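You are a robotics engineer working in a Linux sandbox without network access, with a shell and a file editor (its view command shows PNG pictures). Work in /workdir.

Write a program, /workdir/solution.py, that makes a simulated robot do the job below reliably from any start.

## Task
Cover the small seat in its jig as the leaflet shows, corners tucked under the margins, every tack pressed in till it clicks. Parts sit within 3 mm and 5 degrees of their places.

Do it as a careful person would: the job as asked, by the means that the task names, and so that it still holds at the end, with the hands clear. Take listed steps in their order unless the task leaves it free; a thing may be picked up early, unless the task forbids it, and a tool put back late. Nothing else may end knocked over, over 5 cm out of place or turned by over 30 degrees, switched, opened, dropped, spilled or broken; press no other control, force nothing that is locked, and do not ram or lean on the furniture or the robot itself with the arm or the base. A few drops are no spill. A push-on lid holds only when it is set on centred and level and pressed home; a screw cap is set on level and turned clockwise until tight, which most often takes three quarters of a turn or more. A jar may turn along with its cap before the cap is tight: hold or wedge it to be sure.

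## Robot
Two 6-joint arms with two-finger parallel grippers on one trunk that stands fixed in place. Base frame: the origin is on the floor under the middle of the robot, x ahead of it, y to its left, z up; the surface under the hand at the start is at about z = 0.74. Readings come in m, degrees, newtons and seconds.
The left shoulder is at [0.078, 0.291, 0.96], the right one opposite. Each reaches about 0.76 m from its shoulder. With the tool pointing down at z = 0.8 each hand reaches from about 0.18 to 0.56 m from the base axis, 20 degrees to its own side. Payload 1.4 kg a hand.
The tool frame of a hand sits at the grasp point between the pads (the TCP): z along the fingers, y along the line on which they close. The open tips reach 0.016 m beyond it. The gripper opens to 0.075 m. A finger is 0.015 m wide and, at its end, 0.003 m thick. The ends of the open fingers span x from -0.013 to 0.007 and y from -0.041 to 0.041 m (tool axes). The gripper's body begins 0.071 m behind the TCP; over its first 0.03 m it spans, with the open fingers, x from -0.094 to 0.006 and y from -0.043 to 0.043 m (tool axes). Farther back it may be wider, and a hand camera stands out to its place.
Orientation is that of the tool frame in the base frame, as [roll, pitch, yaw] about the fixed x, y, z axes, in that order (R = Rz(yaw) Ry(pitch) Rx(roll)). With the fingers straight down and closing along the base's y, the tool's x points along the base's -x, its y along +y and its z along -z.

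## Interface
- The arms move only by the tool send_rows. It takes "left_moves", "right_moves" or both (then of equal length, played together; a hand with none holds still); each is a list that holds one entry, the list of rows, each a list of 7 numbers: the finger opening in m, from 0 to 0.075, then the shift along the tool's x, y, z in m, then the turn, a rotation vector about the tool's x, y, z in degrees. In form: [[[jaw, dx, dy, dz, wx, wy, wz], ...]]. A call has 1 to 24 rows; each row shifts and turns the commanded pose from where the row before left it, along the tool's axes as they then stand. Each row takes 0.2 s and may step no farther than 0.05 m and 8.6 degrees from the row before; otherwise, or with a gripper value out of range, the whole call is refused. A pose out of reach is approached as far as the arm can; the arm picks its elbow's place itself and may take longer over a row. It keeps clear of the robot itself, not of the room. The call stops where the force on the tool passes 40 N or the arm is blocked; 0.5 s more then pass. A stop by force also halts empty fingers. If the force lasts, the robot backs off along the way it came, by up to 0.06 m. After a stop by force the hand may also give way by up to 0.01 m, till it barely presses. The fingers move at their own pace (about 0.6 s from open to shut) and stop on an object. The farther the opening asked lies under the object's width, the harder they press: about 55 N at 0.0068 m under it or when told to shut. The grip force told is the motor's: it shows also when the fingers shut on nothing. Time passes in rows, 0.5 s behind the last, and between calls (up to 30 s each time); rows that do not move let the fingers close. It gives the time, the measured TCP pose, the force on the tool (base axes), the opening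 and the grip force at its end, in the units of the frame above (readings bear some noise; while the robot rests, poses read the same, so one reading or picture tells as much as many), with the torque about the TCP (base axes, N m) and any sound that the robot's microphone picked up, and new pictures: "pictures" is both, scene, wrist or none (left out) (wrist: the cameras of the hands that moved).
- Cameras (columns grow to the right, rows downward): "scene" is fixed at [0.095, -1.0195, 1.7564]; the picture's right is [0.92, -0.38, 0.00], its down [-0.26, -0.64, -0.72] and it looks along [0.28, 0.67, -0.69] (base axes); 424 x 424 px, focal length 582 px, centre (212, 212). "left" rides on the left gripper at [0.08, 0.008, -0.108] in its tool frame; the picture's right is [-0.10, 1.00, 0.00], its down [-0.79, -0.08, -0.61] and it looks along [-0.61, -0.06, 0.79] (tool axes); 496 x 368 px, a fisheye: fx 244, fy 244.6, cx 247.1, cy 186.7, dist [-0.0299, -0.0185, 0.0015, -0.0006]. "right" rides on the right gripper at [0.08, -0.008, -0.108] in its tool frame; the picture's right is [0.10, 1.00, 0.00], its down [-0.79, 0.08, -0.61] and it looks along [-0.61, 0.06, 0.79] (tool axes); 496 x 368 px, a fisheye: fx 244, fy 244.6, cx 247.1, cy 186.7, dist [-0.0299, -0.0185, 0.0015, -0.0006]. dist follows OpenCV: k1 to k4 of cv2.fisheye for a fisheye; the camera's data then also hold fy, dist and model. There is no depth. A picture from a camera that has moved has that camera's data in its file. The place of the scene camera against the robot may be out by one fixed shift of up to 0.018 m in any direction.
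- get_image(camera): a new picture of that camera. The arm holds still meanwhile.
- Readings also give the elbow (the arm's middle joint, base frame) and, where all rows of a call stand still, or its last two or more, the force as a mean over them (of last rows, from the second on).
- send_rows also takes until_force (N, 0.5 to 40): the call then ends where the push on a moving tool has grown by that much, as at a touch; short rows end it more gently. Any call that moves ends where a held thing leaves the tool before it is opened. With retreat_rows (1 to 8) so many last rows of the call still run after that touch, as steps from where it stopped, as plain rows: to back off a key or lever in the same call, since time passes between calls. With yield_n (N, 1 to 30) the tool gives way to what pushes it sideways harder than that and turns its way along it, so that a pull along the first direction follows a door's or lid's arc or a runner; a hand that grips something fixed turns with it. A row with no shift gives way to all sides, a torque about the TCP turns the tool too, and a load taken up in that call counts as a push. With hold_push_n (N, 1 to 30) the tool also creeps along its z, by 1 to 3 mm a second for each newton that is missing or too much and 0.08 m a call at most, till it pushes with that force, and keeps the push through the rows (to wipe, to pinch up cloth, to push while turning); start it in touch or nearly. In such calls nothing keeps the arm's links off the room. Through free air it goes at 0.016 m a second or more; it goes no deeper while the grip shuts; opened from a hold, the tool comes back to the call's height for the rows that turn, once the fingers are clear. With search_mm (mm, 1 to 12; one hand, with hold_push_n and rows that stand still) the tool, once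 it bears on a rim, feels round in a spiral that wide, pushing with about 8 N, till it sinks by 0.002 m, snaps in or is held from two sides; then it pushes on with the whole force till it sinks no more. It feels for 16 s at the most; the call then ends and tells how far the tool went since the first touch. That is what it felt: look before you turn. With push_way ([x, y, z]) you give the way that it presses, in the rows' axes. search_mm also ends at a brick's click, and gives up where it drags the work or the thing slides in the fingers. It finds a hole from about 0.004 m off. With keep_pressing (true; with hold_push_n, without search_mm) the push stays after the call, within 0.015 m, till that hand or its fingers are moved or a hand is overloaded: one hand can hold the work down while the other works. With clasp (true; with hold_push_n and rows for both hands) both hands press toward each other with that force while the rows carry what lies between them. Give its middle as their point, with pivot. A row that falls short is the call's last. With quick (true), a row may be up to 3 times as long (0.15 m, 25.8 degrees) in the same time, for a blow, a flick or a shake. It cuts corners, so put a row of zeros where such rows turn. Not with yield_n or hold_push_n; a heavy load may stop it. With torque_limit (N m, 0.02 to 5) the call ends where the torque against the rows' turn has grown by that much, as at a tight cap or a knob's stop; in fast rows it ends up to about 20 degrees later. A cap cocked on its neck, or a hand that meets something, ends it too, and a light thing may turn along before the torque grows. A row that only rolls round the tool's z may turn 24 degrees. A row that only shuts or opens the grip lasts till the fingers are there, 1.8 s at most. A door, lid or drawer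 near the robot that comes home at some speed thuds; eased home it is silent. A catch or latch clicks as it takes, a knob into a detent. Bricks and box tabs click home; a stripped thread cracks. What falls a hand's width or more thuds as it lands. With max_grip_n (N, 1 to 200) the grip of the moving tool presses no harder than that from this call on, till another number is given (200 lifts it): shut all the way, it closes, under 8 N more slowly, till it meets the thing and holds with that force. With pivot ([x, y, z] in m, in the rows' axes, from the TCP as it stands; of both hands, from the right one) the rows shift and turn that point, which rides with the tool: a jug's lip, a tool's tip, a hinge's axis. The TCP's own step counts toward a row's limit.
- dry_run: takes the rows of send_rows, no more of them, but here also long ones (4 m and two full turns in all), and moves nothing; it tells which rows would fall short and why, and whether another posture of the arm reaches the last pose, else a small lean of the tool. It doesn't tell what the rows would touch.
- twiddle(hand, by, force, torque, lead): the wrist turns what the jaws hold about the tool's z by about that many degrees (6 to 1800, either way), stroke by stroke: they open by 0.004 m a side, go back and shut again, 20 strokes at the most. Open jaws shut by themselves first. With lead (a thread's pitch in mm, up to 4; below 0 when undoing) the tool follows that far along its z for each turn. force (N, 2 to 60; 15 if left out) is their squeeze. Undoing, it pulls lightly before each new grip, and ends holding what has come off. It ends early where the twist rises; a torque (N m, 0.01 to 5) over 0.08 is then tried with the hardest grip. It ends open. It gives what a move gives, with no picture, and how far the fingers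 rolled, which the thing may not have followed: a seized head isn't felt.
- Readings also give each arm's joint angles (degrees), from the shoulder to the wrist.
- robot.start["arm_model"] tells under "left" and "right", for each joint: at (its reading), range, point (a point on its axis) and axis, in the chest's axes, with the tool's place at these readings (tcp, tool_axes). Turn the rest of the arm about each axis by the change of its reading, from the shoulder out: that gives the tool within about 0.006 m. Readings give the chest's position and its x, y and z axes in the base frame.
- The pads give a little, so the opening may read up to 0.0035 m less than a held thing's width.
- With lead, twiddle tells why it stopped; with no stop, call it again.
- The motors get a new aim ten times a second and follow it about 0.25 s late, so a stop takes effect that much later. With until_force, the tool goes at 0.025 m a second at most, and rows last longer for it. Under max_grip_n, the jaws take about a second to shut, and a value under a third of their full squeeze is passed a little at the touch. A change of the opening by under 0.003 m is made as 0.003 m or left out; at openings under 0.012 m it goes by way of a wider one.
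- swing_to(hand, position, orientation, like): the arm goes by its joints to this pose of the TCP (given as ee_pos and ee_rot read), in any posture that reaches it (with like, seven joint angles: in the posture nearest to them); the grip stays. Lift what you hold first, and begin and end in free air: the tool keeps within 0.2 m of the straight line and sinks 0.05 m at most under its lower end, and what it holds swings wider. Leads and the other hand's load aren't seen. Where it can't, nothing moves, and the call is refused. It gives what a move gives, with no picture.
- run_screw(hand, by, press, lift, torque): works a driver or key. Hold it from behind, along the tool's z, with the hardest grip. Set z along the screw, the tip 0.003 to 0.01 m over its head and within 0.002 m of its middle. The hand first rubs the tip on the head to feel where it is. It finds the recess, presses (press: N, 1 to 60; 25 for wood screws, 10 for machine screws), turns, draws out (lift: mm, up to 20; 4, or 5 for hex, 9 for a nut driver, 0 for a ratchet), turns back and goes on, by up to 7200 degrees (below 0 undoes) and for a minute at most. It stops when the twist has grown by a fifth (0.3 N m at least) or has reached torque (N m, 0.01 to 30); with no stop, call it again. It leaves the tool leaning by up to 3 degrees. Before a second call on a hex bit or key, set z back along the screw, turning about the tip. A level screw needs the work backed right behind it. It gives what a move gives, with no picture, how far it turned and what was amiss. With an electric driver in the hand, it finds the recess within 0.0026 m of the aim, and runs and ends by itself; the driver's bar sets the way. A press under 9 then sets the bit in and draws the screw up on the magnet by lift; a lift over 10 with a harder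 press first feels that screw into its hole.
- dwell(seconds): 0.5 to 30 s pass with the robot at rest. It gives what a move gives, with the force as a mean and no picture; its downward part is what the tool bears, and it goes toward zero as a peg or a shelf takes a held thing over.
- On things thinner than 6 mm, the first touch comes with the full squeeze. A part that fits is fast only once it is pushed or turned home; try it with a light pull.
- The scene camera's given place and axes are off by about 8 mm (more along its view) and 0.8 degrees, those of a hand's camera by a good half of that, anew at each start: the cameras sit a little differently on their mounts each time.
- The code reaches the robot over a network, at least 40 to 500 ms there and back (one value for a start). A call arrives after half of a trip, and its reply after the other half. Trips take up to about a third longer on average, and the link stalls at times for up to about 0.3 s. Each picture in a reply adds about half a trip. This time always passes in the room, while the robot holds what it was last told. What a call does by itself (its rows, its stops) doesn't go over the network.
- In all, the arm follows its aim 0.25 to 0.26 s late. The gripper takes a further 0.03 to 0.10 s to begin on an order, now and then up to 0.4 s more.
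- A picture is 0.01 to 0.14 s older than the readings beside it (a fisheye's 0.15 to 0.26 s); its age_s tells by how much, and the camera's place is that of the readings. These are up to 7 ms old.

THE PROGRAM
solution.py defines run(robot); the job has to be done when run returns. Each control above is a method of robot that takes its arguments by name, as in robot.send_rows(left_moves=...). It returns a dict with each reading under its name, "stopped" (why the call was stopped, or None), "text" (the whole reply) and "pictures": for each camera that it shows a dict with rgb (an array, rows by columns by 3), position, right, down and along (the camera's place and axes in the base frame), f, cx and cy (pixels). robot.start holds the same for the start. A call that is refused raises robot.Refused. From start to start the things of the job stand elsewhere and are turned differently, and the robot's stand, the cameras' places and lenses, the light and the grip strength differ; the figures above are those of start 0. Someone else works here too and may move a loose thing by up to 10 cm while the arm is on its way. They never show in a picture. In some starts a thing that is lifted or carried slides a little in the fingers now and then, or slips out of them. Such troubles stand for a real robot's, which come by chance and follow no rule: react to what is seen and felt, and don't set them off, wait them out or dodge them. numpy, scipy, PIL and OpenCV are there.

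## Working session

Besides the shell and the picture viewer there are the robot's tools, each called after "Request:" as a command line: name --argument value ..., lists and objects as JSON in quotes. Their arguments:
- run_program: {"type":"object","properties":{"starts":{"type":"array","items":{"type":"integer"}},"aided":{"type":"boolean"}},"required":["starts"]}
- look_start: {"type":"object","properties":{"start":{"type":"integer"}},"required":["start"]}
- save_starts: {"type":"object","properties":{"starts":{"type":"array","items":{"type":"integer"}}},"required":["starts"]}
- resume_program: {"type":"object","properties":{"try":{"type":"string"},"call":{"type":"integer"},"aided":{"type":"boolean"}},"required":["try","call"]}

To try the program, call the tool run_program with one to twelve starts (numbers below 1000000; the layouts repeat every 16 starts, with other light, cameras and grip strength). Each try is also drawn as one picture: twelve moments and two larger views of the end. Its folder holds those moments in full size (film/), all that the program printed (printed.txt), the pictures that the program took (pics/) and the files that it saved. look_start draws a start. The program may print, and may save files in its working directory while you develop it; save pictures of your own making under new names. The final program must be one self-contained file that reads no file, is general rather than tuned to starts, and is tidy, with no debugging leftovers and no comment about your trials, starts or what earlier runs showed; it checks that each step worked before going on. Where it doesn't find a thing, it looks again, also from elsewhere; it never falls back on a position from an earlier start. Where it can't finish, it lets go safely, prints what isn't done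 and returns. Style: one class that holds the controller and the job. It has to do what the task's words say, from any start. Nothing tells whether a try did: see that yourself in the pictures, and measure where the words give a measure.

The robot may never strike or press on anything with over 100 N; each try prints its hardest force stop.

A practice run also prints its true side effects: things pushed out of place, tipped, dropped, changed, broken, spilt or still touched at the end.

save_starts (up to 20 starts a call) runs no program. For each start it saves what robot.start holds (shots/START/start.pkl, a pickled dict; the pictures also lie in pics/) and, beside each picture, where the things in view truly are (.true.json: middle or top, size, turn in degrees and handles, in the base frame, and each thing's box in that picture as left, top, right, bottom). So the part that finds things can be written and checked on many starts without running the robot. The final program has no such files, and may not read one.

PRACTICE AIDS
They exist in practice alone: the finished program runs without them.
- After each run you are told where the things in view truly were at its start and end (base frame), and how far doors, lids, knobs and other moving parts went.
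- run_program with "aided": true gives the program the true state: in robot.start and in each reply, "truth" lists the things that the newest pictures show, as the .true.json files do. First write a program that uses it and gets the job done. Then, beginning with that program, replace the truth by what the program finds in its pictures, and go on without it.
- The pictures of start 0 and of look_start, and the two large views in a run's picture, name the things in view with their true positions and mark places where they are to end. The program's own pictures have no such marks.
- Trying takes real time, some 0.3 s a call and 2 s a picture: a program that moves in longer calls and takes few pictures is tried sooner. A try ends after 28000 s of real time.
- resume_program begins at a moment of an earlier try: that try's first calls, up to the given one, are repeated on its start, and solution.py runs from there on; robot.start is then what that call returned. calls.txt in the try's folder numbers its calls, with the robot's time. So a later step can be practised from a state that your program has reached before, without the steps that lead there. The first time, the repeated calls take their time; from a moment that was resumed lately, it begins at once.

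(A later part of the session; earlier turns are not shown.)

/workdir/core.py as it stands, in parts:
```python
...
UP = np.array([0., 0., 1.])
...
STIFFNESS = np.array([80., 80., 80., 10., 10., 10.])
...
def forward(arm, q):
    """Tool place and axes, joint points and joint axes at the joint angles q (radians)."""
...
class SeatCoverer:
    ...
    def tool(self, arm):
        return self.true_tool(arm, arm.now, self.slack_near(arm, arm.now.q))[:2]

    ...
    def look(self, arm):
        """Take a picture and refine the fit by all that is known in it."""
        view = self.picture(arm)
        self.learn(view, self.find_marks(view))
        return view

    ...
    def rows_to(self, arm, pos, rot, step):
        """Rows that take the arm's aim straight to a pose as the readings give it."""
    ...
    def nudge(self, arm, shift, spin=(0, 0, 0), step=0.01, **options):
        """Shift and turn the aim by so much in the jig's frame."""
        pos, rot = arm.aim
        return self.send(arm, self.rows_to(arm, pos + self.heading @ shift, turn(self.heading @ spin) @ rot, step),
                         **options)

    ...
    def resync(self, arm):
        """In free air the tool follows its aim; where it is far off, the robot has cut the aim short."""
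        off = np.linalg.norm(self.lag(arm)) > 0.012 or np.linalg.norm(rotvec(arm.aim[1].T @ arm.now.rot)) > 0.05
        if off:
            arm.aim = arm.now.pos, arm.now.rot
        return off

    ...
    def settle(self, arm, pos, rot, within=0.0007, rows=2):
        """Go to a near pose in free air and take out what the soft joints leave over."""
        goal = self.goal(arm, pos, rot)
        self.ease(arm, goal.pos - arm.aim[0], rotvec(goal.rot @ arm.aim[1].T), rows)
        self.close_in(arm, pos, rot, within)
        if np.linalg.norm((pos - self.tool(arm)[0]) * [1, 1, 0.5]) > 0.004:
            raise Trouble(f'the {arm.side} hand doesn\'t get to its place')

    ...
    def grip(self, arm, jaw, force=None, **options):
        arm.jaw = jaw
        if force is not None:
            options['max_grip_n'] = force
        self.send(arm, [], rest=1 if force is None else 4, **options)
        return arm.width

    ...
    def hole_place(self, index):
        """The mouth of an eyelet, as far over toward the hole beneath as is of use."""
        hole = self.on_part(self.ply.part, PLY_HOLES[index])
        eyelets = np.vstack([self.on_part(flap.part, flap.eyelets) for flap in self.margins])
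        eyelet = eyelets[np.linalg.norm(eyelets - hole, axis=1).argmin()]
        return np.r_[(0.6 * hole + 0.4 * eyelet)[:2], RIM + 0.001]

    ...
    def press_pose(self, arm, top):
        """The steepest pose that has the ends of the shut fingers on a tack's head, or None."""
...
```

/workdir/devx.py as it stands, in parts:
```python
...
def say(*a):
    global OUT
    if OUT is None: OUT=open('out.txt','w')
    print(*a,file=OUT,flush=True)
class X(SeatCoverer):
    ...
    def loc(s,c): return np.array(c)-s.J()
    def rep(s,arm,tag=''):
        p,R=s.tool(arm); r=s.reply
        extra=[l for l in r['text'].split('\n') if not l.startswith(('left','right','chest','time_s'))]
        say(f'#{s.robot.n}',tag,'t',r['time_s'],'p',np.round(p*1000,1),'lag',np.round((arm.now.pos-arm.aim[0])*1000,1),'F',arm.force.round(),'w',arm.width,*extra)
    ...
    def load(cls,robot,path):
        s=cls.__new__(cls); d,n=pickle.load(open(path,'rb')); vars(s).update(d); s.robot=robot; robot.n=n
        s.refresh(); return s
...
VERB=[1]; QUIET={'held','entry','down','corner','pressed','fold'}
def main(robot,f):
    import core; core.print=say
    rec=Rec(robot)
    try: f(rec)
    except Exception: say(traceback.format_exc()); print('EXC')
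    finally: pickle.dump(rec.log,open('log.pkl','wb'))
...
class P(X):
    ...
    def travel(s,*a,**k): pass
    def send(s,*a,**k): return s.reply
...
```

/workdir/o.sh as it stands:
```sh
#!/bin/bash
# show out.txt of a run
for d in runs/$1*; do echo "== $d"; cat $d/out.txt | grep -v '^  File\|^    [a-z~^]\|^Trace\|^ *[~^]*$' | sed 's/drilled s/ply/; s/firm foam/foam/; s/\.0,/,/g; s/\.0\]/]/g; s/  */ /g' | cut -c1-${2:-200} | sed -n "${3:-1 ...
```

```bash
cd /workdir && sed -n 1260,1592p core.py
```

```text
        self.move(arm, across, step=0.025)
        self.see_held_slab(arm, slab, held)
        self.steer(arm, *over(CARRY - 0.012))
        self.see_held_slab(arm, slab, held)
        self.close_in(arm, *over(RIM + 0.008), rows=6)
        self.check_hold(arm, slab.name, 0.015)
        self.note(arm, 'entry', over(RIM + 0.008)[0])
        self.steer(arm, *over(place[2] - 0.001, drop), rows=12, swirl=0.0008)
        if not drop and not self.reply['stopped']:
            self.ease(arm, self.goal(arm, *over(place[2] - 0.001)).pos - arm.aim[0], np.zeros(3), rows=12, swirl=0.002)
        self.note(arm, 'down')

    def let_go(self, arm, jaw, rise=0.04):
        """Open the fingers and draw the hand up."""
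        self.grip(arm, jaw)
        self.resync(arm)
        pos, rot = self.tool(arm)
        if pos[2] < 0.12:
            self.move(arm, (self.above(arm, pos, rot, rise), rot), step=0.012)

    def seat_slab(self, slab):
        around = slab.home
        for _ in range(8):
            if slab.part is None:
                self.find_slab(slab, around)
            pose = self.fit[slab.part]
            self.note(self.active, 'found', pose)
            if np.abs(pose[:2]).max() < 0.0028 and np.abs(pose[3:]).max() < 0.04 and pose[2] < slab.seated + 0.004:
                self.boxes.pop(slab.name)
                return
            around = pose[:3].copy()
            try:
                self.carry_slab(slab)
            except Trouble as trouble:
                print(f'{trouble}; looking again')
            if slab.part is None:
                around = np.r_[self.tool(self.active)[0][:2], slab.seated]
                for flap in self.corners + self.margins:
                    self.set_flap(flap, -47, 9)
            slab.part = None
            self.let_go(self.active, 0.053)
        raise Trouble(f'the {slab.name} doesn\'t sit in the middle of the seat')

    # ---------------------------------------------------------------- the corners and the margins

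    def plan_fold(self, flap):
        """The arm, the tool's axes and the way along which the shut fingers sweep a flap in and lay it flat."""
        ways = []
        for arm in self.arms.values():
            radial = self.radial(arm, flap.pivot)
            for turned, pitch, roll in product(range(-120, 121, 15), (-25, -12, 0, 12, 24, 34, 42, 48, 53), (0, 15, -15)):
                rot = attitude(radial + turned, pitch, roll)
                points = SHUT_FINGERS @ rot.T
                height, ahead = points[:, 2] - points[:, 2].min(), points @ flap.inward
                edge, higher = (np.where(height < limit, ahead, -1).argmax() for limit in (0.009, 0.025))
                overhang = np.degrees(np.arctan((ahead[higher] - ahead[edge]) / 0.016))
                cost = max(overhang, 8) / 12 + abs(turned) / 90 + abs(roll) / 30 + abs(pitch - 12) / 60 + (arm is not self.active) / 2
                ways.append((cost, arm, rot, points[edge], points[height.argmin()], overhang))
        for _, arm, rot, edge, tip, overhang in sorted(ways, key=lambda way: way[0]):
            reach = 0.0315 - 0.002 * (overhang > 30) - 0.001 * min(flap.tries, 2)
            sweep = [(0.047, -60)] + [(reach, angle) for angle in range(-60, 16, 15)]
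            for along in (0,) if not len(flap.eyelets) else (0.03, -0.03, flap.half - 0.017, 0.017 - flap.half):
                hinge = flap.pivot + along * flap.axis
                way = [hinge + radius * turn(np.radians(angle) * flap.axis) @ UP - edge for radius, angle in sweep]
                way += [hinge + inward * flap.inward + up * UP - tip for inward, up in ((0.016, 0.013), (0.022, 0.))]
                way.insert(0, way[0] + 0.03 * UP)
                if (all(self.stretch(arm, pos, rot) < 0.506 for pos in way)
                        and all(self.clearance(pos + 0.002 * UP, rot, 0., RIM) > 0.0028 for pos in way)
                        and all(self.reaches(arm, way[k], rot, 0) for k in (0, 1, -1))):
                    return arm, rot, way
        raise Trouble(f'neither hand can get at the {flap.name}')

    def fold(self, flap):
        """Sweep a flap in from outside and press it down on the ply."""
        box = self.boxes.pop(flap.name, None)
        arm, rot, way = self.plan_fold(flap)
        self.use(arm)
        self.note(arm, 'fold', flap.name, arm.side, np.round(way[1], 3), np.round(rot[:, 2], 2), np.round(rot[:, 0], 2))
        if box is not None:
            self.boxes[flap.name] = box
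        self.travel(arm, way[0], rot, jaw=0.)
        self.settle(arm, way[1], rot, within=0.002, rows=4)
        self.move(arm, *((pos, rot) for pos in way[2:]), step=0.006)
        self.nudge(arm, -0.004 * UP, rest=1)
        self.note(arm, 'pressed', np.round(way[-1], 4))
        self.nudge(arm, 0.03 * UP)
        self.set_flap(flap, 91.3, 1.5)
        self.boxes.pop(flap.name)

    def lies_flat(self, view, flap):
        """Whether a margin's eyelets show flat on the ply, or a corner's linen covers it."""
        if len(flap.eyelets):
            return sum(mark[0] == flap.part for mark in view.marks) >= 2
        pixels = project(view, [flap.pivot + inward * flap.inward + along * flap.axis
                                for inward in (0.018, 0.022, 0.026) for along in (-0.003, 0, 0.003)])
        shares = looks_like('linen', sample(view.rgb, pixels)) * sample(view.free, pixels)
        self.note(self.active, 'corner', flap.name, shares.mean())
        return shares.mean() > 0.7

    def fold_flaps(self, flaps):
        for _ in range(4):
            for flap in flaps:
                try:
                    self.fold(flap)
                except Trouble as trouble:
                    print(f'{trouble}; trying again')
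                    self.let_go(self.active, 0.)
                    self.set_flap(flap, 91.3, 1.5)
                flap.tries += 1
            for place in [np.array([0.01, 0, RIM])] + [flap.pivot + 0.02 * flap.inward for flap in flaps]:
                view = self.look_at(place) if flaps else None
                flaps = [flap for flap in flaps if view is None or not self.lies_flat(view, flap)]
            if not flaps:
                return
            for flap in flaps:
                self.set_flap(flap, 0, 45)
                flap.part = None
        raise Trouble(f'the {flaps[0].name} doesn\'t stay down')

    # ---------------------------------------------------------------- tacks

    def grasps(self, tack):
        """Ways to take a tack, each with its merit: across the head, by the pin or end to end."""
        level = unit(tack.axis * [1, 1, 0] + 1e-9)
        heading = bearing(level)
        if abs(tack.axis[2]) > 0.85:
            ways = [('head', yaw, 0., 0., jaw) for yaw in range(-165, 181, 15) for jaw in (0.028, 0.022)]
        else:
            ways = [(kind, heading + turned + flip, along, aside, jaw) for flip in (0, 180)
                    for kind, turned, places, jaws in (
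                        ('head', 0, [(0, 0), (0.003, 0), (-0.003, 0)], (0.028, 0.022)),
                        ('pin', 0, [(0.012, 0), (0.015, 0), (0.018, 0)], (0.014, 0.009)),
                        ('ends', 90, [(0.007, 0), (0.007, 0.003), (0.007, -0.003)], (0.032,)))
                    for along, aside in places for jaw in jaws]
        for kind, yaw, along, aside, jaw in ways:
            point = tack.head + along * tack.axis + aside * np.cross(UP, level)
            depth = min(0.0045 if kind == 'pin' else 0.006, point[2] - tack.ground - 0.0012)
            for pitch in (-30, -15, 0, 15, 30, 40, 47):
                rot = attitude(yaw, pitch)
                pos = point - rot @ [-0.002 + 0.005 * np.sin(np.radians(pitch)), 0, 0.013]
                pos[2] = point[2] - depth + finger_extent(rot, -UP)
                gap = self.clearance(pos, rot, jaw, tack.ground)
                if gap > -0.0005:
                    merit = (1000 * min(gap, 0.0035) - {'head': 0, 'pin': 1.6, 'ends': 2}[kind] - abs(pitch - 5) / 60
                             - 150 * abs(along * (kind == 'head') + aside) + 20 * jaw)
                    yield Bag(kind=kind, pos=pos, rot=rot, jaw=jaw, yaw=yaw, pitch=pitch, merit=merit)

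    def steep_grasp(self, arm, tack, margin=0.002):
        """A grasp with the hand laid back so far that it can then hold the tack pin down, or None."""
        if abs(tack.axis[2]) > 0.1:
            return None
        rot = attitude(bearing(-tack.axis), -STEEP)
        pos = tack.head + tack.axis * (0.0055 - finger_extent(rot, tack.axis))
        pos[2] = tack.ground + 0.0015 + finger_extent(rot, -UP)
        if self.clearance(pos, rot, 0.027, tack.ground) > margin and self.reaches(arm, pos, rot):
            return Bag(kind='head', pos=pos, rot=rot, jaw=0.027)
        return None

    def lay_bys(self, arm):
        """Free places on the mat, the handiest first, where a tack would lie right for the arm's steep grasp."""
        side = 1 if arm.side == 'left' else -1
        spots = [(x, y) for x in (-0.175, -0.16, -0.185, -0.1, -0.08) for y in np.arange(-0.4, 0.41, 0.025)]
        spots.sort(key=lambda spot: abs(spot[0] + 0.175) + 0.3 * abs(spot[1] - side * 0.08))
        for x, y in spots:
            head = np.array([x, y, HEAD_RADIUS])
            near = min([np.linalg.norm(tack.head - head) for tack in self.tacks], default=1)
            if near < 0.04 or box_gaps(head[None], self.obstacles()[2:]).min() < 0.022:
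                continue
            for yaw in (90, -90, 75, -75, 105, -105, 60, -60, 120, -120, 140, -140, 180):
                tack = Bag(head=head, axis=tack_axis(yaw, 0), ground=0.)
                if all(self.steep_grasp(arm, Bag(head=head + shift, axis=tack_axis(yaw + turned, 0), ground=0.))
                       for shift, turned in ((0, 0), ([0.005, 0, 0], 7), ([-0.005, 0, 0], -7), ([0.005, 0, 0], -7))):
                    yield tack

    def lay_down(self, arm, held, place, margin=0.0025):
        """The tool's pose that lays a held tack on its side at a place, or None."""
        for pitch, rise in sorted(((pitch, np.degrees(np.arcsin((attitude(0, pitch) @ held.axis)[2])))
                                   for pitch in (0, 15, -15, 30, -30, 40, 47)), key=lambda pair: abs(pair[1]) // 5):
            if not -8 < rise < 22:
                continue
            rot = attitude(bearing(place.axis) - bearing(attitude(0, pitch) @ held.axis), pitch)
            pos = place.head - rot @ held.head
            pos[2] = 0.001 + max(tack_extent(rot @ held.axis, -UP) - (rot @ held.head)[2], finger_extent(rot, -UP))
            if self.clearance(pos, rot, 0.034, 0.) > margin and self.reaches(arm, pos, rot):
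                return pos, rot
        return None

    def note_tacks(self, view, place):
        """Renew the list of loose tacks by a picture; it is trusted most round the place that it is aimed at."""
        seen = [self.fit_tack([view], pixel) for pixel in self.spot_tacks(view)]
        seen = [tack for tack in seen if tack.score > 0.6]
        for tack in seen:
            tack.tries = max([old.tries for old in self.tacks if np.linalg.norm(old.head - tack.head) < 0.014], default=0)
        self.tacks = seen + [old for old in self.tacks
                             if all(np.linalg.norm(old.head - tack.head) > 0.014 for tack in seen)
                             and (np.linalg.norm((old.head - place)[:2]) > 0.06 or self.patch(view, old.head).seen < 0.8)]

    def view_ground(self, arm, place, **options):
        """Look closely at a place for tacks; None if the arm can't."""
        pose = self.vantage(arm, place, **options)
        if pose is None:
            return None
        self.use(arm)
        self.travel(arm, *pose, jaw=0.06)
        view = self.look(arm)
        self.note_tacks(view, place)
        return view

    def tack_near(self, place, within):
        tack = min(self.tacks, key=lambda tack: np.linalg.norm(tack.head - place), default=None)
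        if tack is None or np.linalg.norm(tack.head - place) > within:
            raise Trouble('a tack isn\'t where it was')
        return tack

    def take_tack(self, arm, tack, grasp, overview):
        """Take a tack; returns its pose in the tool's axes."""
        self.use(arm)
        self.travel(arm, grasp.pos + 0.025 * UP, grasp.rot, jaw=grasp.jaw)
        view = self.look(arm)
        again = self.fit_tack([view], project(view, tack.head), like=tack)
        self.note(arm, 'again', grasp.kind, np.round(tack.head * 1000, 1), round(bearing(tack.axis)), np.round(again.head * 1000, 1), round(bearing(again.axis)), round(again.score, 2))
        if again.score < 0.45 or np.linalg.norm(again.head - tack.head) > 0.005:
            raise Trouble('a tack has moved')
        pos = grasp.pos + again.head - tack.head
        self.settle(arm, pos + 0.007 * UP, grasp.rot, rows=3)
        self.steer(arm, pos, grasp.rot, rows=3)
        self.note(arm, 'at', np.round(pos * 1000, 1))
        self.grip(arm, 0., 25)
        self.tacks = [other for other in self.tacks if other is not tack]
        pos, rot = self.tool(arm)
        held = Bag(head=rot.T @ (again.head - pos), axis=rot.T @ tack.axis, width=arm.width)
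        if grasp.kind != 'ends':
            held.head[1], held.axis = 0, unit(held.axis * [1, 0, 1])
        self.note(arm, 'gripped', np.round(held.head * 1000, 1), held.axis)
        if abs(arm.width - GRIP_WIDTHS[grasp.kind]) > 0.0017:
            raise Trouble('the fingers don\'t get hold of a tack')
        self.nudge(arm, 0.025 * UP)
        self.check_hold(arm, 'tack', held.width - 0.002)
        return held

    def shift_tack(self, tack, overview, users):
        """Lay a tack down where one of some arms can take it steeply."""
        grasps = sorted(self.grasps(tack), key=lambda grasp: -grasp.merit)
        for arm, user in product(self.nearest_arms(tack.head), users):
            places = list(islice(self.lay_bys(user), 8))
            for grasp in grasps:
                held = Bag(head=grasp.rot.T @ (tack.head - grasp.pos), axis=grasp.rot.T @ tack.axis)
                if not self.reaches(arm, grasp.pos, grasp.rot):
                    continue
                place = next((place for place in places if self.lay_down(arm, held, place)), None)
                if place is not None:
                    self.note(arm, 'shift', grasp.kind, round(grasp.yaw), grasp.pitch, round(grasp.merit, 1), place.head, round(bearing(place.axis)))
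                    held = self.take_tack(arm, tack, grasp, overview)
                    pos, rot = self.lay_down(arm, held, place, 0)
                    self.travel(arm, pos + 0.02 * UP, rot)
                    self.check_hold(arm, 'tack', held.width - 0.002)
                    self.steer(arm, pos, rot, rows=4)
                    self.let_go(arm, held.width + 0.012)
                    place.tries = tack.tries + 0.3
                    self.tacks.append(place)
                    return place
        raise Trouble('neither hand can get at a tack')

    def insert_pose(self, arm, held, hole):
        """The tool's pose that has a held tack's point at the mouth of an eyelet, or None."""
        pitch = min(np.degrees(np.arctan2(held.axis[0], held.axis[2])), 53)
        for turned in (0, 15, -15, 30, -30, 45, -45):
            rot = attitude(self.radial(arm, hole) + turned, pitch)
            pos = hole - rot @ (held.head + PIN_END * held.axis)
            if (self.clearance(pos - 0.01 * UP, rot, 0.027, RIM) > 0.003 and self.stretch(arm, pos, rot) < 0.506
                    and self.reaches(arm, pos - 0.01 * UP, rot, 0.06)):
                return pos, rot
        return None

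    def hole_place(self, index):
        """The mouth of an eyelet, as far over toward the hole beneath as is of use."""
        hole = self.on_part(self.ply.part, PLY_HOLES[index])
        eyelets = np.vstack([self.on_part(flap.part, flap.eyelets) for flap in self.margins])
        eyelet = eyelets[np.linalg.norm(eyelets - hole, axis=1).argmin()]
        return np.r_[(0.6 * hole + 0.4 * eyelet)[:2], RIM + 0.001]

    def insert_tack(self, arm, held, index):
        """Stand a held tack in an eyelet."""
        pos, rot = self.insert_pose(arm, held, self.hole_place(index))
        self.travel(arm, pos + 0.05 * UP, rot)
        self.look(arm)
        self.note(arm, 'carried', held)
        self.check_hold(arm, 'tack', held.width - 0.002)
        pos = self.hole_place(index) - rot @ (held.head + PIN_END * held.axis)
        self.settle(arm, pos + 0.004 * UP, rot, rows=5)
        self.picture(arm)
        self.note(arm, 'over', held, np.round(pos * 1000, 1))
        self.steer(arm, pos - 0.005 * UP, rot, rows=4)
        for swirl in (0.002, 0.003, 0.004):
            self.picture(arm)
            self.note(arm, 'tried', held)
            if self.tool(arm)[0][2] < pos[2] - 0.003:
                break
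            self.ease(arm, np.zeros(3), np.zeros(3), rows=12, swirl=swirl)
        self.nudge(arm, -0.005 * UP, step=0.003, rest=1)
        self.picture(arm)
        self.note(arm, 'in', held)
        self.let_go(arm, 0.026, 0.025)
        self.picture(arm)
        self.note(arm, 'left', held)

    def press_pose(self, arm, top):
        """The steepest pose that has the ends of the shut fingers on a tack's head, or None."""
        for pitch, turned in product((5, 15, 25, 32, 39, 46, 53), (0, 20, -20)):
            rot = attitude(self.radial(arm, top) + turned, pitch)
            points = SHUT_FINGERS @ rot.T
            pos = top - points[points[:, 2] < points[:, 2].min() + 0.0003].mean(0)
            if (self.stretch(arm, pos, rot) < 0.495 and self.reaches(arm, pos - 0.01 * UP, rot, 0.04)
                    and self.clearance(pos, rot, 0.) > 0.004):
                return pos, rot
        return None

    def press_tack(self, arm, index):
        top = self.hole_place(index) + 0.012 * UP
        pos, rot = self.press_pose(arm, top)
        self.travel(arm, pos + 0.025 * UP, rot, jaw=0.)
        self.look(arm)
        self.settle(arm, pos + 0.006 * UP, rot, rows=3)
        self.steer(arm, pos - 0.004 * UP, rot, rows=4)
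        self.note(arm, 'touch', np.round(pos * 1000, 1), np.round(np.degrees(np.arccos(-rot[2, 2]))))
        for force in (6, 12, 18, 24, 30, 36):
            self.press(arm, top, -force * UP, rest=2, pictures='wrist')
            self.note(arm, 'push', force, index)
            if 'click' in self.reply['text'] or self.reply['stopped']:
                break
        self.press(arm, top, 0 * UP)
        self.nudge(arm, 0.025 * UP)
        self.boxes[f'tack {index}'] = bounds([top - 0.012 * UP], 0.008)
```

```bash
cd /workdir && ls start0 start0/pics shots/0 shots/0/pics 2>/dev/null; python3 - <<'E'
import json,glob
f=sorted(glob.glob('/workdir/shots/0/pics/*scene*.true.json'))[0]
d=json.load(open(f))
for t in (d if isinstance(d,list) else d.get('things',d)): print(t)
E
ls runs | tail -12; ./o.sh 031_start0 220
```

```text
shots/0:
pics
start.pkl

shots/0/pics:
000_left.json
000_left.png
000_left.true.json
000_right.json
000_right.png
000_right.true.json
000_scene.json
000_scene.png
000_scene.true.json

start0:
pics

start0/pics:
000_left.json
000_left.png
000_right.json
000_right.png
000_scene.json
000_scene.png
{'name': 'firm foam slab', 'centre': [0.535, 0.225, 0.775], 'size': [0.237, 0.187, 0.03], 'yaw': -90.0, 'tilt': 0, 'foot_top_z': [0.76, 0.79], 'box': [156, 107, 243, 174]}
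{'name': 'drilled seat ply', 'centre': [0.535, -0.385, 0.765], 'size': [0.238, 0.188, 0.009], 'yaw': -90.0, 'tilt': 0, 'foot_top_z': [0.76, 0.769], 'box': [241, 253, 364, 361]}
{'name': 'press tack', 'centre': [0.369, 0.065, 0.76], 'size': [0.016, 0.016, 0.022], 'yaw': 102.0, 'tilt': 91, 'foot_top_z': [0.752, 0.768]}
{'name': 'press tack', 'centre': [0.4, 0.233, 0.76], 'size': [0.016, 0.016, 0.022], 'yaw': 176.0, 'tilt': 91, 'foot_top_z': [0.752, 0.768]}
{'name': 'press tack', 'centre': [0.331, 0.334, 0.76], 'size': [0.016, 0.016, 0.022], 'yaw': -90.0, 'tilt': 91, 'foot_top_z': [0.752, 0.768]}
{'name': 'press tack', 'centre': [0.453, 0.385, 0.748], 'size': [0.016, 0.016, 0.022], 'yaw': 67.0, 'tilt': 91, 'foot_top_z': [0.74, 0.756]}
{'name': 'press tack', 'centre': [0.41, 0.267, 0.76], 'size': [0.016, 0.016, 0.022], 'yaw': 49.0, 'tilt': 91, 'foot_top_z': [0.752, 0.768]}
{'name': 'press tack', 'centre': [0.34, -0.099, 0.76], 'size': [0.016, 0.016, 0.022], 'yaw': -162.0, 'tilt': 91, 'foot_top_z': [0.752, 0.768], 'box': [165, 236, 174, 243]}
{'name': 'press tack', 'centre': [0.287, -0.024, 0.751], 'size': [0.016, 0.016, 0.022], 'yaw': 170.0, 'tilt': 180, 'foot_top_z': [0.74, 0.762], 'box': [136, 223, 143, 231]}
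{'name': 'press tack', 'centre': [0.334, -0.478, 0.76], 'size': [0.016, 0.016, 0.022], 'yaw': 177.0, 'tilt': 91, 'foot_top_z': [0.752, 0.768], 'box': [224, 368, 236, 377]}
{'name': 'press tack', 'centre': [0.323, -0.291, 0.76], 'size': [0.016, 0.016, 0.022], 'yaw': -22.0, 'tilt': 91, 'foot_top_z': [0.752, 0.768], 'box': [186, 297, 197, 305]}
{'name': 'press tack', 'centre': [0.315, -0.232, 0.76], 'size': [0.016, 0.016, 0.022], 'yaw': -87.0, 'tilt': 91, 'foot_top_z': [0.752, 0.768], 'box': [175, 278, 183, 288]}
{'name': 'front linen margin', 'centre': [0.403, -0.08, 0.812], 'moves': 'turns', 'axis': [0.0, 1.0, 0.0], 'pivot': [0.413, -0.08, 0.798], 'now': -35.1, 'shut_open': [-60.0, 93.0], 'box': [176, 185, 212, 240]}
{'name': 'front right linen corner', 'centre': [0.418, -0.197, 0.811], 'moves': 'turns', 'axis': [-0.71, 0.71, 0.0], 'pivot': [0.425, -0.19, 0.796], 'now': -35.1, 'shut_open': [-60.0, 93.0], 'box': [210, 240, 224, 247]}
{'name': 'front left linen corner', 'centre': [0.418, 0.037, 0.811], 'moves': 'turns', 'axis': [0.71, 0.71, 0.0], 'pivot': [0.425, 0.03, 0.796], 'now': -35.1, 'shut_open': [-60.0, 93.0], 'box': [178, 176, 188, 188]}
{'name': 'right linen margin', 'centre': [0.51, -0.211, 0.812], 'moves': 'turns', 'axis': [-1.0, 0.0, 0.0], 'pivot': [0.51, -0.202, 0.798], 'now': -35.1, 'shut_open': [-60.0, 93.0], 'box': [224, 227, 283, 246]}
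023_start1
024_start1
025_start0
025_start1
025_start2
025_start6
026_start0
027_start0
028_start0
029_start0
030_start0
031_start0
== runs/031_start0
#178 carried t 427.9 p [-86. -62.6 123.6] lag [ 0.2 -0.4 1.1] F [1. 1. 0.] w 0.0148
 mid [-76.4 -58.4 109.1] 4 truth [-77. -58. 110.] 5 177.0
#180 over [-85.7 -62.8 72.5] t 431.9 p [-85.6 -63.4 76.3] lag [ 0.1 -0.6 -0.2] F [1. 0. 0.] w 0.0148
 mid [-76. -59.3 61.8] 4 truth [-77. -59. 62.] 5 177.0
#182 tried t 435.6 p [-86. -63.1 68.2] lag [-0.3 -0.5 0.5] F [-0. -1. -0.] w 0.0148
 mid [-76.4 -59. 53.6] 4 truth [-78. -59. 54.] 5 177.0
#184 in t 437.8 p [-84.7 -62.6 64.5] lag [0.9 0.2 1.8] F [ 0. 0. -0.] w 0.0148
 mid [-75. -58.4 50. ] 4 truth [-76. -58. 50.] 5 177.0
#187 left t 440.9 p [-86.6 -63.5 87.1] lag [-1.8 -1.4 -2.4] F [ 1. -0. -1.] w 0.0258
 mid [-77. -59.4 72.6] 4 truth [-77. -58. 47.] 0 177.0
CHECKPOINT stood 187
#190 over t 449.5 p [-77.2 -59.6 80.3] lag [-0.3 -0.3 0.8] F [0. 0. 0.] w 0.0
 [('plyeat', [-1, 2, 38], 0, None), ('press tack', [-77, -58, 47], 0, None), ('front linen ', [-80, 1, 46], None, 91.1)]
#192 touch t 451.1 p [-75.6 -60.3 76.5] lag [ 1.5 -1.4 3. ] F [3. 1. 0.] w 0.0
[ 0. 0.2771 0.1546 -0.1133 0.0565 -0.0095]
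#193 push 12 t 452.8 p [-75.8 -60.6 71.8] lag [11.9 6.8 24.6] F [-0. 0. 8.] w 0.0
 [('plyeat', [-1, 2, 36], 0, None), ('press tack', [-77, -58, 44], 2, None), ('front linen ', [-80, 1, 45], None, 93.0)]
#195 push 20 t 454.6 p [-75.5 -61.3 70.8] lag [21.3 11.6 42.5] F [-0. 0. 16.] w 0.0
 [('plyeat', [0, 2, 36], 0, None), ('press tack', [-77, -58, 44], 3, None), ('front linen ', [-80, 1, 45], None, 93.0)]
#197 push 26 t 456.2 p [-76. -61.5 69.7] lag [28.3 15.7 55.1] F [ 1. -0. 22.] w 0.0
 [('plyeat', [-1, 2, 36], 0, None), ('press tack', [-77, -58, 44], 3, None), ('front linen ', [-80, 1, 45], None, 93.0)]
#199 push 31 t 457.9 p [-77.7 -62.3 67.8] lag [33.2 18.8 64.2] F [ 1. 1. 28.] w 0.0
 [('plyeat', [-1, 2, 36], 0, None), ('press tack', [-77, -59, 44], 3, None), ('front linen ', [-80, 1, 45], None, 93.0)]
#201 push 35 t 459.5 p [-79.2 -63.2 63.7] lag [37.1 21. 68.8] F [ 0. 1. 29.] w 0.0
 [('plyeat', [-1, 2, 36], 0, None), ('press tack', [-77, -59, 44], 3, None), ('front linen ', [-80, 1, 45], None, 93.0)]
#203 push 38 t 461.1 p [-79.2 -63.5 63.3] lag [41.4 23. 74.8] F [ 1. 2. 33.] w 0.0
 [('plyeat', [-1, 2, 36], 0, None), ('press tack', [-77, -59, 44], 3, None), ('front linen ', [-80, 1, 45], None, 93.0)]
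#205 push 41 t 462.7 p [-79.2 -63.7 62.8] lag [45.9 25.2 80.5] F [ 1. 1. 34.] w 0.0
 [('plyeat', [-1, 1, 36], 0, None), ('press tack', [-77, -59, 44], 3, None), ('front linen ', [-80, 1, 45], None, 93.0)]
#207 push 44 t 464.1 p [-79. -62. 73.4] lag [0. 0. 0.] F [ 0. -1. 2.] w 0.0 stops so far: 1 stopped in row 3 (right hand): the arm was blocked (hand on something outside); the commanded pose is now the measured one
 [('plyeat', [-1, 1, 37], 0, None), ('press tack', [-77, -59, 45], 1, None), ('front linen ', [-80, 1, 45], None, 93.0)]
#209 up t 465.9 p [-80.2 -62.8 99.2] lag [ -1.2 -1.1 -14.2] F [-0. -1. -0.] w 0.0 stops so far: 1
 [('plyeat', [0, 2, 38], 0, None), ('press tack', [-76, -59, 47], 0, None), ('front linen ', [-80, 1, 46], None, 91.2)]
```

View /workdir/start0/pics/000_scene.png

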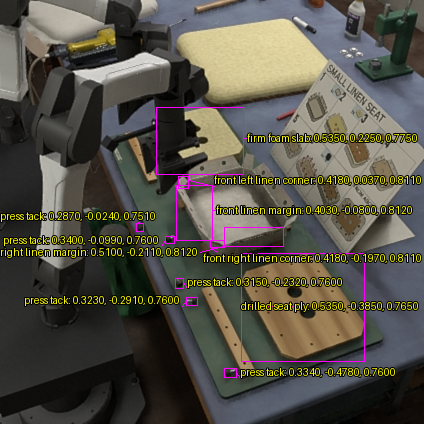

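```bash
cd /workdir && python3 - <<'E'
import pickle,glob,collections
for f in sorted(glob.glob('runs/*/log.pkl')):
    try: L=pickle.load(open(f,'rb'))
    except Exception as e: continue
    h=[(i,r.get('heard')) for i,(n,k,r) in enumerate(L) if 'heard' in r.get('text','')]
    if h: print(f,h)
L=pickle.load(open('runs/031_start0/log.pkl','rb'))
print(L[-1][2].keys())
for t in L[-1][2]['truth']: print(t)
E
cat > solution.py <<'E'
import sys; sys.path.insert(0,'/workdir')
from devx import *
def job(r):
    s=X.load(r,'/workdir/runs/031_start0/stood.pkl'); VERB[0]=0
    A=s.arms['right']; L=s.arms['left']
    def tr():
        T=r.get_image(camera='scene')['truth']
        say('     ',[(t['name'][:12],np.round(s.loc(t['centre'])*1000).tolist(),t.get('tilt'),t.get('now'),t.get('foot_top_z')) for t in T if ('tack' in t['name'] and t['centre'][2]>0.78) or 'ply' in t['name'] or 'foam' in t['name'] or 'front linen' in t['name']])
    tr()
    top=np.array([-0.04,-0.045,0.043]); pos,rot=s.press_pose(A,top)
    s.travel(A,pos+0.035*UP,rot,jaw=0.); s.settle(A,pos+0.004*UP,rot,rows=3); s.rep(A,'over')
    s.nudge(A,-0.006*UP,step=0.002); s.rep(A,'touch')
    q=A.now.q; p0,_,points,axes=forward(A,q); lever=p0+s.heading@(top-s.tool(A)[0])-points
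    bend=np.cross(axes,lever)@(-UP)/STIFFNESS
    for F in (4,8,14,22,32):
        s.send(A,s.rows_to(A,*forward(A,q+F*bend)[:2],0.02),rest=3); s.rep(A,f'push ply {F}'); tr()
        if s.reply['stopped']: break
    if not s.reply['stopped']: s.send(A,s.rows_to(A,*forward(A,q)[:2],0.02)); s.rep(A,'off')
    s.nudge(A,0.04*UP); s.rep(A,'up'); tr()
    top=s.hole_place(3)+0.012*UP; pos,rot=s.press_pose(A,top)
    s.travel(A,pos+0.025*UP,rot,jaw=0.03); s.look(A); s.settle(A,pos-0.006*UP,rot,rows=5); s.grip(A,0,50); s.rep(A,'grip'); tr()
    for i in range(10):
        s.nudge(A,0.004*UP,rest=1); s.rep(A,'pull'); tr()
def run(robot): main(robot,job)
E
```

```text
runs/007_start0/log.pkl [(1, 'thud'), (18, 'thud')]
runs/010_start14/log.pkl [(11, 'thud')]
runs/015_start4/log.pkl [(45, 'thud'), (47, 'thud')]
runs/018_start0/log.pkl [(48, 'thud')]
runs/018_start1/log.pkl [(38, 'thud'), (63, 'thud')]
runs/019_start3/log.pkl [(45, 'thud'), (62, 'thud'), (71, 'thud')]
runs/020_start3/log.pkl [(30, 'thud')]
runs/021_start4/log.pkl [(70, 'thud'), (73, 'thud'), (81, 'thud')]
dict_keys(['stopped', 'text', 'taken', 'truth', 'pictures'])
{'name': 'firm foam slab', 'centre': [0.51, -0.078, 0.771], 'size': [0.237, 0.187, 0.03], 'yaw': -90.0, 'tilt': 0, 'foot_top_z': [0.756, 0.786]}
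{'name': 'drilled seat ply', 'centre': [0.51, -0.078, 0.79], 'size': [0.238, 0.188, 0.009], 'yaw': -90.0, 'tilt': 0, 'foot_top_z': [0.786, 0.795]}
{'name': 'press tack', 'centre': [0.372, 0.065, 0.76], 'size': [0.016, 0.016, 0.022], 'yaw': 15.0, 'tilt': 91, 'foot_top_z': [0.749, 0.771]}
{'name': 'press tack', 'centre': [0.4, 0.236, 0.76], 'size': [0.016, 0.016, 0.022], 'yaw': 90.0, 'tilt': 91, 'foot_top_z': [0.749, 0.771]}
{'name': 'press tack', 'centre': [0.335, 0.334, 0.76], 'size': [0.016, 0.016, 0.022], 'yaw': -3.0, 'tilt': 91, 'foot_top_z': [0.749, 0.771]}
{'name': 'press tack', 'centre': [0.453, 0.385, 0.748], 'size': [0.016, 0.016, 0.022], 'yaw': 67.0, 'tilt': 91, 'foot_top_z': [0.74, 0.756]}
{'name': 'press tack', 'centre': [0.413, 0.265, 0.76], 'size': [0.016, 0.016, 0.022], 'yaw': -37.0, 'tilt': 91, 'foot_top_z': [0.749, 0.771]}
{'name': 'press tack', 'centre': [0.434, -0.139, 0.799], 'size': [0.016, 0.016, 0.022], 'yaw': 179.0, 'tilt': 0, 'foot_top_z': [0.788, 0.81]}
{'name': 'press tack', 'centre': [0.287, -0.024, 0.751], 'size': [0.016, 0.016, 0.022], 'yaw': 170.0, 'tilt': 180, 'foot_top_z': [0.74, 0.762]}
{'name': 'press tack', 'centre': [0.334, -0.475, 0.76], 'size': [0.016, 0.016, 0.022], 'yaw': 90.0, 'tilt': 91, 'foot_top_z': [0.749, 0.771]}
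{'name': 'press tack', 'centre': [0.325, -0.288, 0.76], 'size': [0.016, 0.016, 0.022], 'yaw': 65.0, 'tilt': 91, 'foot_top_z': [0.749, 0.771]}
{'name': 'press tack', 'centre': [0.318, -0.232, 0.76], 'size': [0.016, 0.016, 0.022], 'yaw': 0.0, 'tilt': 91, 'foot_top_z': [0.749, 0.771]}
{'name': 'front right linen corner', 'centre': [0.437, -0.177, 0.796], 'moves': 'turns', 'axis': [-0.71, 0.71, 0.0], 'pivot': [0.424, -0.189, 0.796], 'now': 90.7, 'shut_open': [-60.0, 93.0]}
{'name': 'front linen margin', 'centre': [0.43, -0.079, 0.798], 'moves': 'turns', 'axis': [0.0, 1.0, 0.0], 'pivot': [0.413, -0.079, 0.798], 'now': 91.2, 'shut_open': [-60.0, 93.0]}
{'name': 'right linen margin', 'centre': [0.509, -0.184, 0.798], 'moves': 'turns', 'axis': [-1.0, 0.0, 0.0], 'pivot': [0.509, -0.201, 0.798], 'now': 91.2, 'shut_open': [-60.0, 93.0]}
{'name': 'covering jig', 'centre': [0.48, -0.08, 0.753], 'size': [0.88, 0.36, 0.027], 'yaw': -90.0, 'tilt': 0, 'foot_top_z': [0.74, 0.767]}
```

Request:
resume_program --try "031_start0" --call 187 --aided true

```text
start 0: the program ran to its end; ended at 441 s after 1 calls; force stops 0; side effects: none; picture: runs/032_start0/film.png
truly, at the start (base frame, m): firm foam slab middle [0.535, 0.225, 0.775], turned -90.0 degrees; drilled seat ply middle [0.535, -0.385, 0.765], turned -90.0 degrees; press tack middle [0.369, 0.065, 0.76], turned 102.0 degrees; press tack middle [0.4, 0.233, 0.76], turned 176.0 degrees; press tack middle [0.331, 0.334, 0.76], turned -90.0 degrees; press tack middle [0.453, 0.385, 0.748], turned 67.0 degrees; press tack middle [0.41, 0.267, 0.76], turned 49.0 degrees; press tack middle [0.34, -0.099, 0.76], turned -162.0 degrees; press tack middle [0.287, -0.024, 0.751], turned 170.0 degrees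; press tack middle [0.334, -0.478, 0.76], turned 177.0 degrees; press tack middle [0.323, -0.291, 0.76], turned -22.0 degrees; press tack middle [0.315, -0.232, 0.76], turned -87.0 degrees; front linen margin middle [0.403, -0.08, 0.812], turned to -35.1 degrees (shut -60.0, open 93.0); front right linen corner middle [0.418, -0.197, 0.811], turned to -35.1 degrees (shut -60.0, open 93.0); front left linen corner middle [0.418, 0.037, 0.811], turned to -35.1 degrees (shut -60.0, open 93.0); right linen margin middle [0.51, -0.211, 0.812], turned to -35.1 degrees (shut -60.0, open 93.0)
truly, at the end (base frame, m): firm foam slab middle [0.509, -0.078, 0.771], turned -90.0 degrees; drilled seat ply middle [0.509, -0.078, 0.79], turned -90.0 degrees; press tack middle [0.372, 0.065, 0.76], turned 15.0 degrees; press tack middle [0.4, 0.236, 0.76], turned 90.0 degrees; press tack middle [0.335, 0.334, 0.76], turned -3.0 degrees; press tack middle [0.453, 0.385, 0.748], turned 67.0 degrees; press tack middle [0.413, 0.265, 0.76], turned -37.0 degrees; press tack middle [0.433, -0.138, 0.799], turned 177.0 degrees; press tack middle [0.287, -0.024, 0.751], turned 170.0 degrees; press tack middle [0.334, -0.475, 0.76], turned 90.0 degrees; press tack middle [0.325, -0.288, 0.76], turned 65.0 degrees; press tack middle [0.318, -0.232, 0.76], turned 0.0 degrees; front right linen corner middle [0.437, -0.176, 0.796], turned to 90.6 degrees (shut -60.0, open 93.0); front linen margin middle [0.43, -0.079, 0.798], turned to 91.1 degrees (shut -60.0, open 93.0); right linen margin middle [0.509, -0.183, 0.798], turned to 91.1 degrees (shut -60.0, open 93.0); covering jig middle [0.48, -0.08, 0.753], turned -90.0 degrees
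truly, parts that move: front linen margin turns from -60 (shut) to 93 (open) degrees: -35.1 at the start, -35.1 to 91.2 on the way, 91.1 at the end; front right linen corner turns from -60 (shut) to 93 (open) degrees: -35.1 at the start, -35.1 to 90.7 on the way, 90.6 at the end; front left linen corner turns from -60 (shut) to 93 (open) degrees: -35.1 at the start, -35.1 to -35.1 on the way, -35.1 at the end; right linen margin turns from -60 (shut) to 93 (open) degrees: -35.1 at the start, -35.1 to 91.2 on the way, 91.1 at the end
EXC
```

```bash
cd /workdir && cat runs/032_start0/out.txt | tail -20; cat runs/031_start0/calls.txt | sed -n 184,190p | cut -c1-200
```

```text
      [('firm foam sl', [-1.0, 2.0, 19.0], 0, None, [0.756, 0.786]), ('drilled seat', [-1.0, 2.0, 38.0], 0, None, [0.786, 0.795]), ('press tack', [-77.0, -58.0, 47.0], 0, None, [0.788, 0.81]), ('front linen ', [-80.0, 1.0, 46.0], None, 91.1, None)]
Traceback (most recent call last):
  File "/workdir/devx.py", line 76, in main
    try: f(rec)
         ~^^^^^
  File "solution.py", line 10, in job
    top=np.array([-0.04,-0.045,0.043]); pos,rot=s.press_pose(A,top)
                                        ^^^^^^^
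TypeError: cannot unpack non-iterable NoneType object

184 437.8 s send_rows
185 438.9 s send_rows
186 440.1 s send_rows
187 440.9 s send_rows
188 445.9 s send_rows
189 446.8 s send_rows
190 449.5 s send_rows
```

```bash
cd /workdir && python3 - <<'E'
s=open('solution.py').read()
s=s.replace("top=np.array([-0.04,-0.045,0.043]); pos,rot=s.press_pose(A,top)","top=np.array([-0.04,-0.055,0.043]); pos,rot=s.press_pose(A,top+0.012*UP); pos=pos-0.012*UP")
s=s.replace("np.round(s.loc(t['centre'])*1000).tolist(),t.get('tilt'),t.get('now'),t.get('foot_top_z'))","np.round(s.loc(t['centre'])*1000).astype(int).tolist(),t.get('tilt'),t.get('now'))").replace("t['name'][:12]","t['name'][:5]")
open('solution.py','w').write(s)
E
```

```text
(no output)
```

Request:
resume_program --try "031_start0" --call 187 --aided true

```text
start 0: the program ran to its end; ended at 486 s after 43 calls; force stops 0; side effects: sp tack is still touched; picture: runs/033_start0/film.png
truly, at the start (base frame, m): firm foam slab middle [0.535, 0.225, 0.775], turned -90.0 degrees; drilled seat ply middle [0.535, -0.385, 0.765], turned -90.0 degrees; press tack middle [0.369, 0.065, 0.76], turned 102.0 degrees; press tack middle [0.4, 0.233, 0.76], turned 176.0 degrees; press tack middle [0.331, 0.334, 0.76], turned -90.0 degrees; press tack middle [0.453, 0.385, 0.748], turned 67.0 degrees; press tack middle [0.41, 0.267, 0.76], turned 49.0 degrees; press tack middle [0.34, -0.099, 0.76], turned -162.0 degrees; press tack middle [0.287, -0.024, 0.751], turned 170.0 degrees; press tack middle [0.334, -0.478, 0.76], turned 177.0 degrees; press tack middle [0.323, -0.291, 0.76], turned -22.0 degrees; press tack middle [0.315, -0.232, 0.76], turned -87.0 degrees; front linen margin middle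 [0.403, -0.08, 0.812], turned to -35.1 degrees (shut -60.0, open 93.0); front right linen corner middle [0.418, -0.197, 0.811], turned to -35.1 degrees (shut -60.0, open 93.0); front left linen corner middle [0.418, 0.037, 0.811], turned to -35.1 degrees (shut -60.0, open 93.0); right linen margin middle [0.51, -0.211, 0.812], turned to -35.1 degrees (shut -60.0, open 93.0)
truly, at the end (base frame, m): firm foam slab middle [0.508, -0.078, 0.771], turned -90.0 degrees; drilled seat ply middle [0.508, -0.078, 0.79], turned -90.0 degrees; press tack middle [0.372, 0.065, 0.76], turned 15.0 degrees; press tack middle [0.4, 0.236, 0.76], turned 90.0 degrees; press tack middle [0.335, 0.334, 0.76], turned -3.0 degrees; press tack middle [0.453, 0.385, 0.748], turned 67.0 degrees; press tack middle [0.413, 0.265, 0.76], turned -37.0 degrees; press tack middle [0.432, -0.138, 0.836], turned 177.0 degrees; press tack middle [0.287, -0.024, 0.751], turned 170.0 degrees; press tack middle [0.334, -0.475, 0.76], turned 90.0 degrees; press tack middle [0.325, -0.288, 0.76], turned 65.0 degrees; press tack middle [0.318, -0.232, 0.76], turned 0.0 degrees; front right linen corner middle [0.437, -0.176, 0.796], turned to 90.6 degrees (shut -60.0, open 93.0); front linen margin middle [0.43, -0.079, 0.798], turned to 89.6 degrees (shut -60.0, open 93.0); right linen margin middle [0.509, -0.183, 0.798], turned to 91.0 degrees (shut -60.0, open 93.0); covering jig middle [0.48, -0.08, 0.753], turned -90.0 degrees
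truly, parts that move: front linen margin turns from -60 (shut) to 93 (open) degrees: -35.1 at the start, -35.1 to 91.9 on the way, 89.6 at the end; front right linen corner turns from -60 (shut) to 93 (open) degrees: -35.1 at the start, -35.1 to 91.4 on the way, 90.6 at the end; front left linen corner turns from -60 (shut) to 93 (open) degrees: -35.1 at the start, -35.1 to -35.1 on the way, -35.1 at the end; right linen margin turns from -60 (shut) to 93 (open) degrees: -35.1 at the start, -35.1 to 91.3 on the way, 91 at the end
```

```bash
cd /workdir && ./o.sh 033_start0 200
```

```text
== runs/033_start0
 [('firm ', [-1, 2, 19], 0, None), ('drill', [-1, 2, 38], 0, None), ('press', [-77, -58, 47], 0, None), ('front', [-80, 1, 46], None, 91.1)]
#190 over t 449.4 p [-40.6 -54.9 63.9] lag [-0.2 0.2 0.4] F [ 1. -1. -0.] w 0.0
#191 touch t 450.8 p [-39.1 -55. 61.3] lag [1.3 0.2 3.8] F [ 0. -1. 0.] w 0.0
#192 push ply 4 t 452.3 p [-39.1 -55.8 59.5] lag [ 4.5 1.5 10.1] F [-0. -0. 4.] w 0.0
 [('firm ', [-1, 2, 18], 0, None), ('drill', [-1, 2, 37], 0, None), ('press', [-77, -58, 46], 0, None), ('front', [-80, 1, 46], None, 91.1)]
#194 push ply 8 t 454.0 p [-39.4 -56.5 55.5] lag [ 8.5 3.5 17.3] F [1. 1. 6.] w 0.0
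 [('firm ', [-1, 2, 17], 0, None), ('drill', [-1, 1, 34], 0, None), ('press', [-77, -58, 45], 1, None), ('front', [-80, 1, 46], None, 91.2)]
#196 push ply 14 t 455.6 p [-39.3 -57.2 52.8] lag [16.1 6.4 31.3] F [-0. 1. 11.] w 0.0
 [('firm ', [-2, 2, 16], 0, None), ('drill', [-1, 1, 32], 0, None), ('press', [-77, -58, 45], 1, None), ('front', [-80, 1, 46], None, 91.2)]
#198 push ply 22 t 457.4 p [-39.7 -57.6 50.7] lag [26.4 11.8 50.7] F [ 2. 2. 18.] w 0.0
 [('firm ', [-2, 2, 15], 0, None), ('drill', [-2, 1, 31], 0, None), ('press', [-77, -58, 45], 1, None), ('front', [-80, 1, 46], None, 91.3)]
#200 push ply 32 t 459.3 p [-41.5 -59.3 46.9] lag [39.8 17.7 72.8] F [-0. 1. 27.] w 0.0
 [('firm ', [-2, 2, 15], 0, None), ('drill', [-2, 1, 30], 0, None), ('press', [-77, -58, 45], 1, None), ('front', [-80, 1, 45], None, 91.3)]
#202 off t 461.1 p [-40.4 -56.4 61.8] lag [-1.1 -1.4 0.9] F [-3. -1. 1.] w 0.0
#203 up t 462.8 p [-39.7 -55.7 98.2] lag [-0.4 -0.8 -2.7] F [-1. -1. 0.] w 0.0
 [('firm ', [-2, 2, 19], 0, None), ('drill', [-2, 1, 38], 0, None), ('press', [-78, -59, 47], 0, None), ('front', [-80, 1, 46], None, 91.2)]
#209 grip t 473.0 p [-77.5 -59.3 69.7] lag [-0. -1. 1.1] F [-0. -0. -1.] w 0.0142
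 [('firm ', [-2, 2, 19], 0, None), ('drill', [-2, 2, 38], 0, None), ('press', [-78, -58, 47], 0, None), ('front', [-80, 1, 46], None, 91.1)]
#211 pull t 474.2 p [-77.7 -59.1 71.2] lag [-0.2 -0.8 -1.4] F [ 1. -0. -0.] w 0.0142
 [('firm ', [-2, 2, 19], 0, None), ('drill', [-2, 2, 38], 0, None), ('press', [-78, -58, 48], 0, None), ('front', [-80, 1, 46], None, 91.1)]
#213 pull t 475.5 p [-78.2 -59.3 74. ] lag [-0.7 -1. -2.6] F [ 1. 0. -2.] w 0.0142
 [('firm ', [-2, 2, 19], 0, None), ('drill', [-2, 2, 38], 0, None), ('press', [-79, -59, 51], 0, None), ('front', [-80, 1, 46], None, 91.1)]
#215 pull t 476.7 p [-78.1 -59.2 77.3] lag [-0.6 -1. -3.3] F [0. 0. 0.] w 0.0142
 [('firm ', [-2, 2, 19], 0, None), ('drill', [-2, 2, 38], 0, None), ('press', [-79, -59, 55], 1, None), ('front', [-80, 1, 46], None, 90.6)]
#217 pull t 478.0 p [-78.4 -59. 82.7] lag [-0.9 -0.8 -1.9] F [ 0. -0. 0.] w 0.0142
 [('firm ', [-2, 2, 19], 0, None), ('drill', [-2, 2, 38], 0, None), ('press', [-79, -59, 60], 0, None), ('front', [-80, 1, 46], None, 89.6)]
#219 pull t 479.2 p [-78.3 -59.1 87. ] lag [-0.8 -0.9 -1.6] F [-0. -0. 1.] w 0.0142
 [('firm ', [-2, 2, 19], 0, None), ('drill', [-2, 2, 38], 0, None), ('press', [-79, -59, 64], 1, None), ('front', [-80, 1, 46], None, 89.6)]
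#221 pull t 480.4 p [-77.4 -58.5 90.8] lag [ 0.2 -0.6 -1.8] F [-1. 0. -1.] w 0.0142
 [('firm ', [-2, 2, 19], 0, None), ('drill', [-2, 2, 38], 0, None), ('press', [-78, -58, 68], 0, None), ('front', [-80, 1, 46], None, 89.6)]
#223 pull t 481.7 p [-77.6 -59.3 94.7] lag [ 0.2 -1.6 -1.9] F [-0. -0. -1.] w 0.0142
 [('firm ', [-2, 2, 19], 0, None), ('drill', [-2, 2, 38], 0, None), ('press', [-78, -58, 71], 1, None), ('front', [-80, 1, 46], None, 89.6)]
#225 pull t 482.9 p [-77.3 -58.5 98.7] lag [ 0.4 -0.7 -1.8] F [ 0. 0. -0.] w 0.0142
 [('firm ', [-2, 2, 19], 0, None), ('drill', [-2, 2, 38], 0, None), ('press', [-78, -58, 76], 0, None), ('front', [-80, 1, 46], None, 89.6)]
#227 pull t 484.2 p [-77.4 -58.9 102.9] lag [ 0.3 -1.1 -1.6] F [ 1. -1. -0.] w 0.0142
 [('firm ', [-2, 2, 19], 0, None), ('drill', [-2, 2, 38], 0, None), ('press', [-78, -58, 80], 0, None), ('front', [-80, 1, 46], None, 89.6)]
#229 pull t 485.5 p [-77.9 -58.9 106.7] lag [-0.2 -1.1 -1.8] F [-2. -1. -2.] w 0.0142
 [('firm ', [-2, 2, 19], 0, None), ('drill', [-2, 2, 38], 0, None), ('press', [-78, -58, 84], 0, None), ('front', [-80, 1, 46], None, 89.6)]
```

```bash
cd /workdir && cat > solution.py <<'E'
import sys; sys.path.insert(0,'/workdir')
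from devx import *
def job(r):
    s=X.load(r,'/workdir/runs/031_start0/stood.pkl'); VERB[0]=0
    A=s.arms['right']; L=s.arms['left']
    def tr():
        T=r.get_image(camera='scene')['truth']
        say('     ',[(t['name'][:5],np.round(s.loc(t['centre'])*1000).astype(int).tolist(),t.get('tilt'),t.get('now')) for t in T if ('tack' in t['name'] and t['centre'][2]>0.78) or 'ply' in t['name'] or 'foam' in t['name'] or 'front linen' in t['name']])
    top=s.hole_place(3)+0.012*UP; pos,rot=s.press_pose(A,top)
    s.travel(A,pos+0.025*UP,rot,jaw=0.); s.look(A)
    for gap,d in ((0.001,0.012),(0.001,0.025),(0.004,0.025),(0.004,0.04),(0.008,0.048),(0.015,0.048)):
        s.settle(A,pos+gap*UP,rot,rows=3); s.rep(A,f'over {gap}')
        q=A.now.q; aim=A.aim; p0,_,points,axes=forward(A,q); lever=p0+s.heading@(top-s.tool(A)[0])-points
        bend=np.cross(axes,lever)@(-UP)/STIFFNESS; per=np.linalg.norm(forward(A,q+bend)[0]-p0)
        s.send(A,s.rows_to(A,*forward(A,q+d/per*bend)[:2],0.05),rest=1); s.rep(A,f'blow {d} {d/per:.0f}N'); 
        h=s.reply.get('heard'); tr()
        if not s.reply['stopped']: s.send(A,s.rows_to(A,*aim,0.02))
        s.nudge(A,0.02*UP); s.rep(A,'up'); tr(); s.resync(A)
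        if h and 'click' in h: break
def run(robot): main(robot,job)
E
```

```text
(no output)
```

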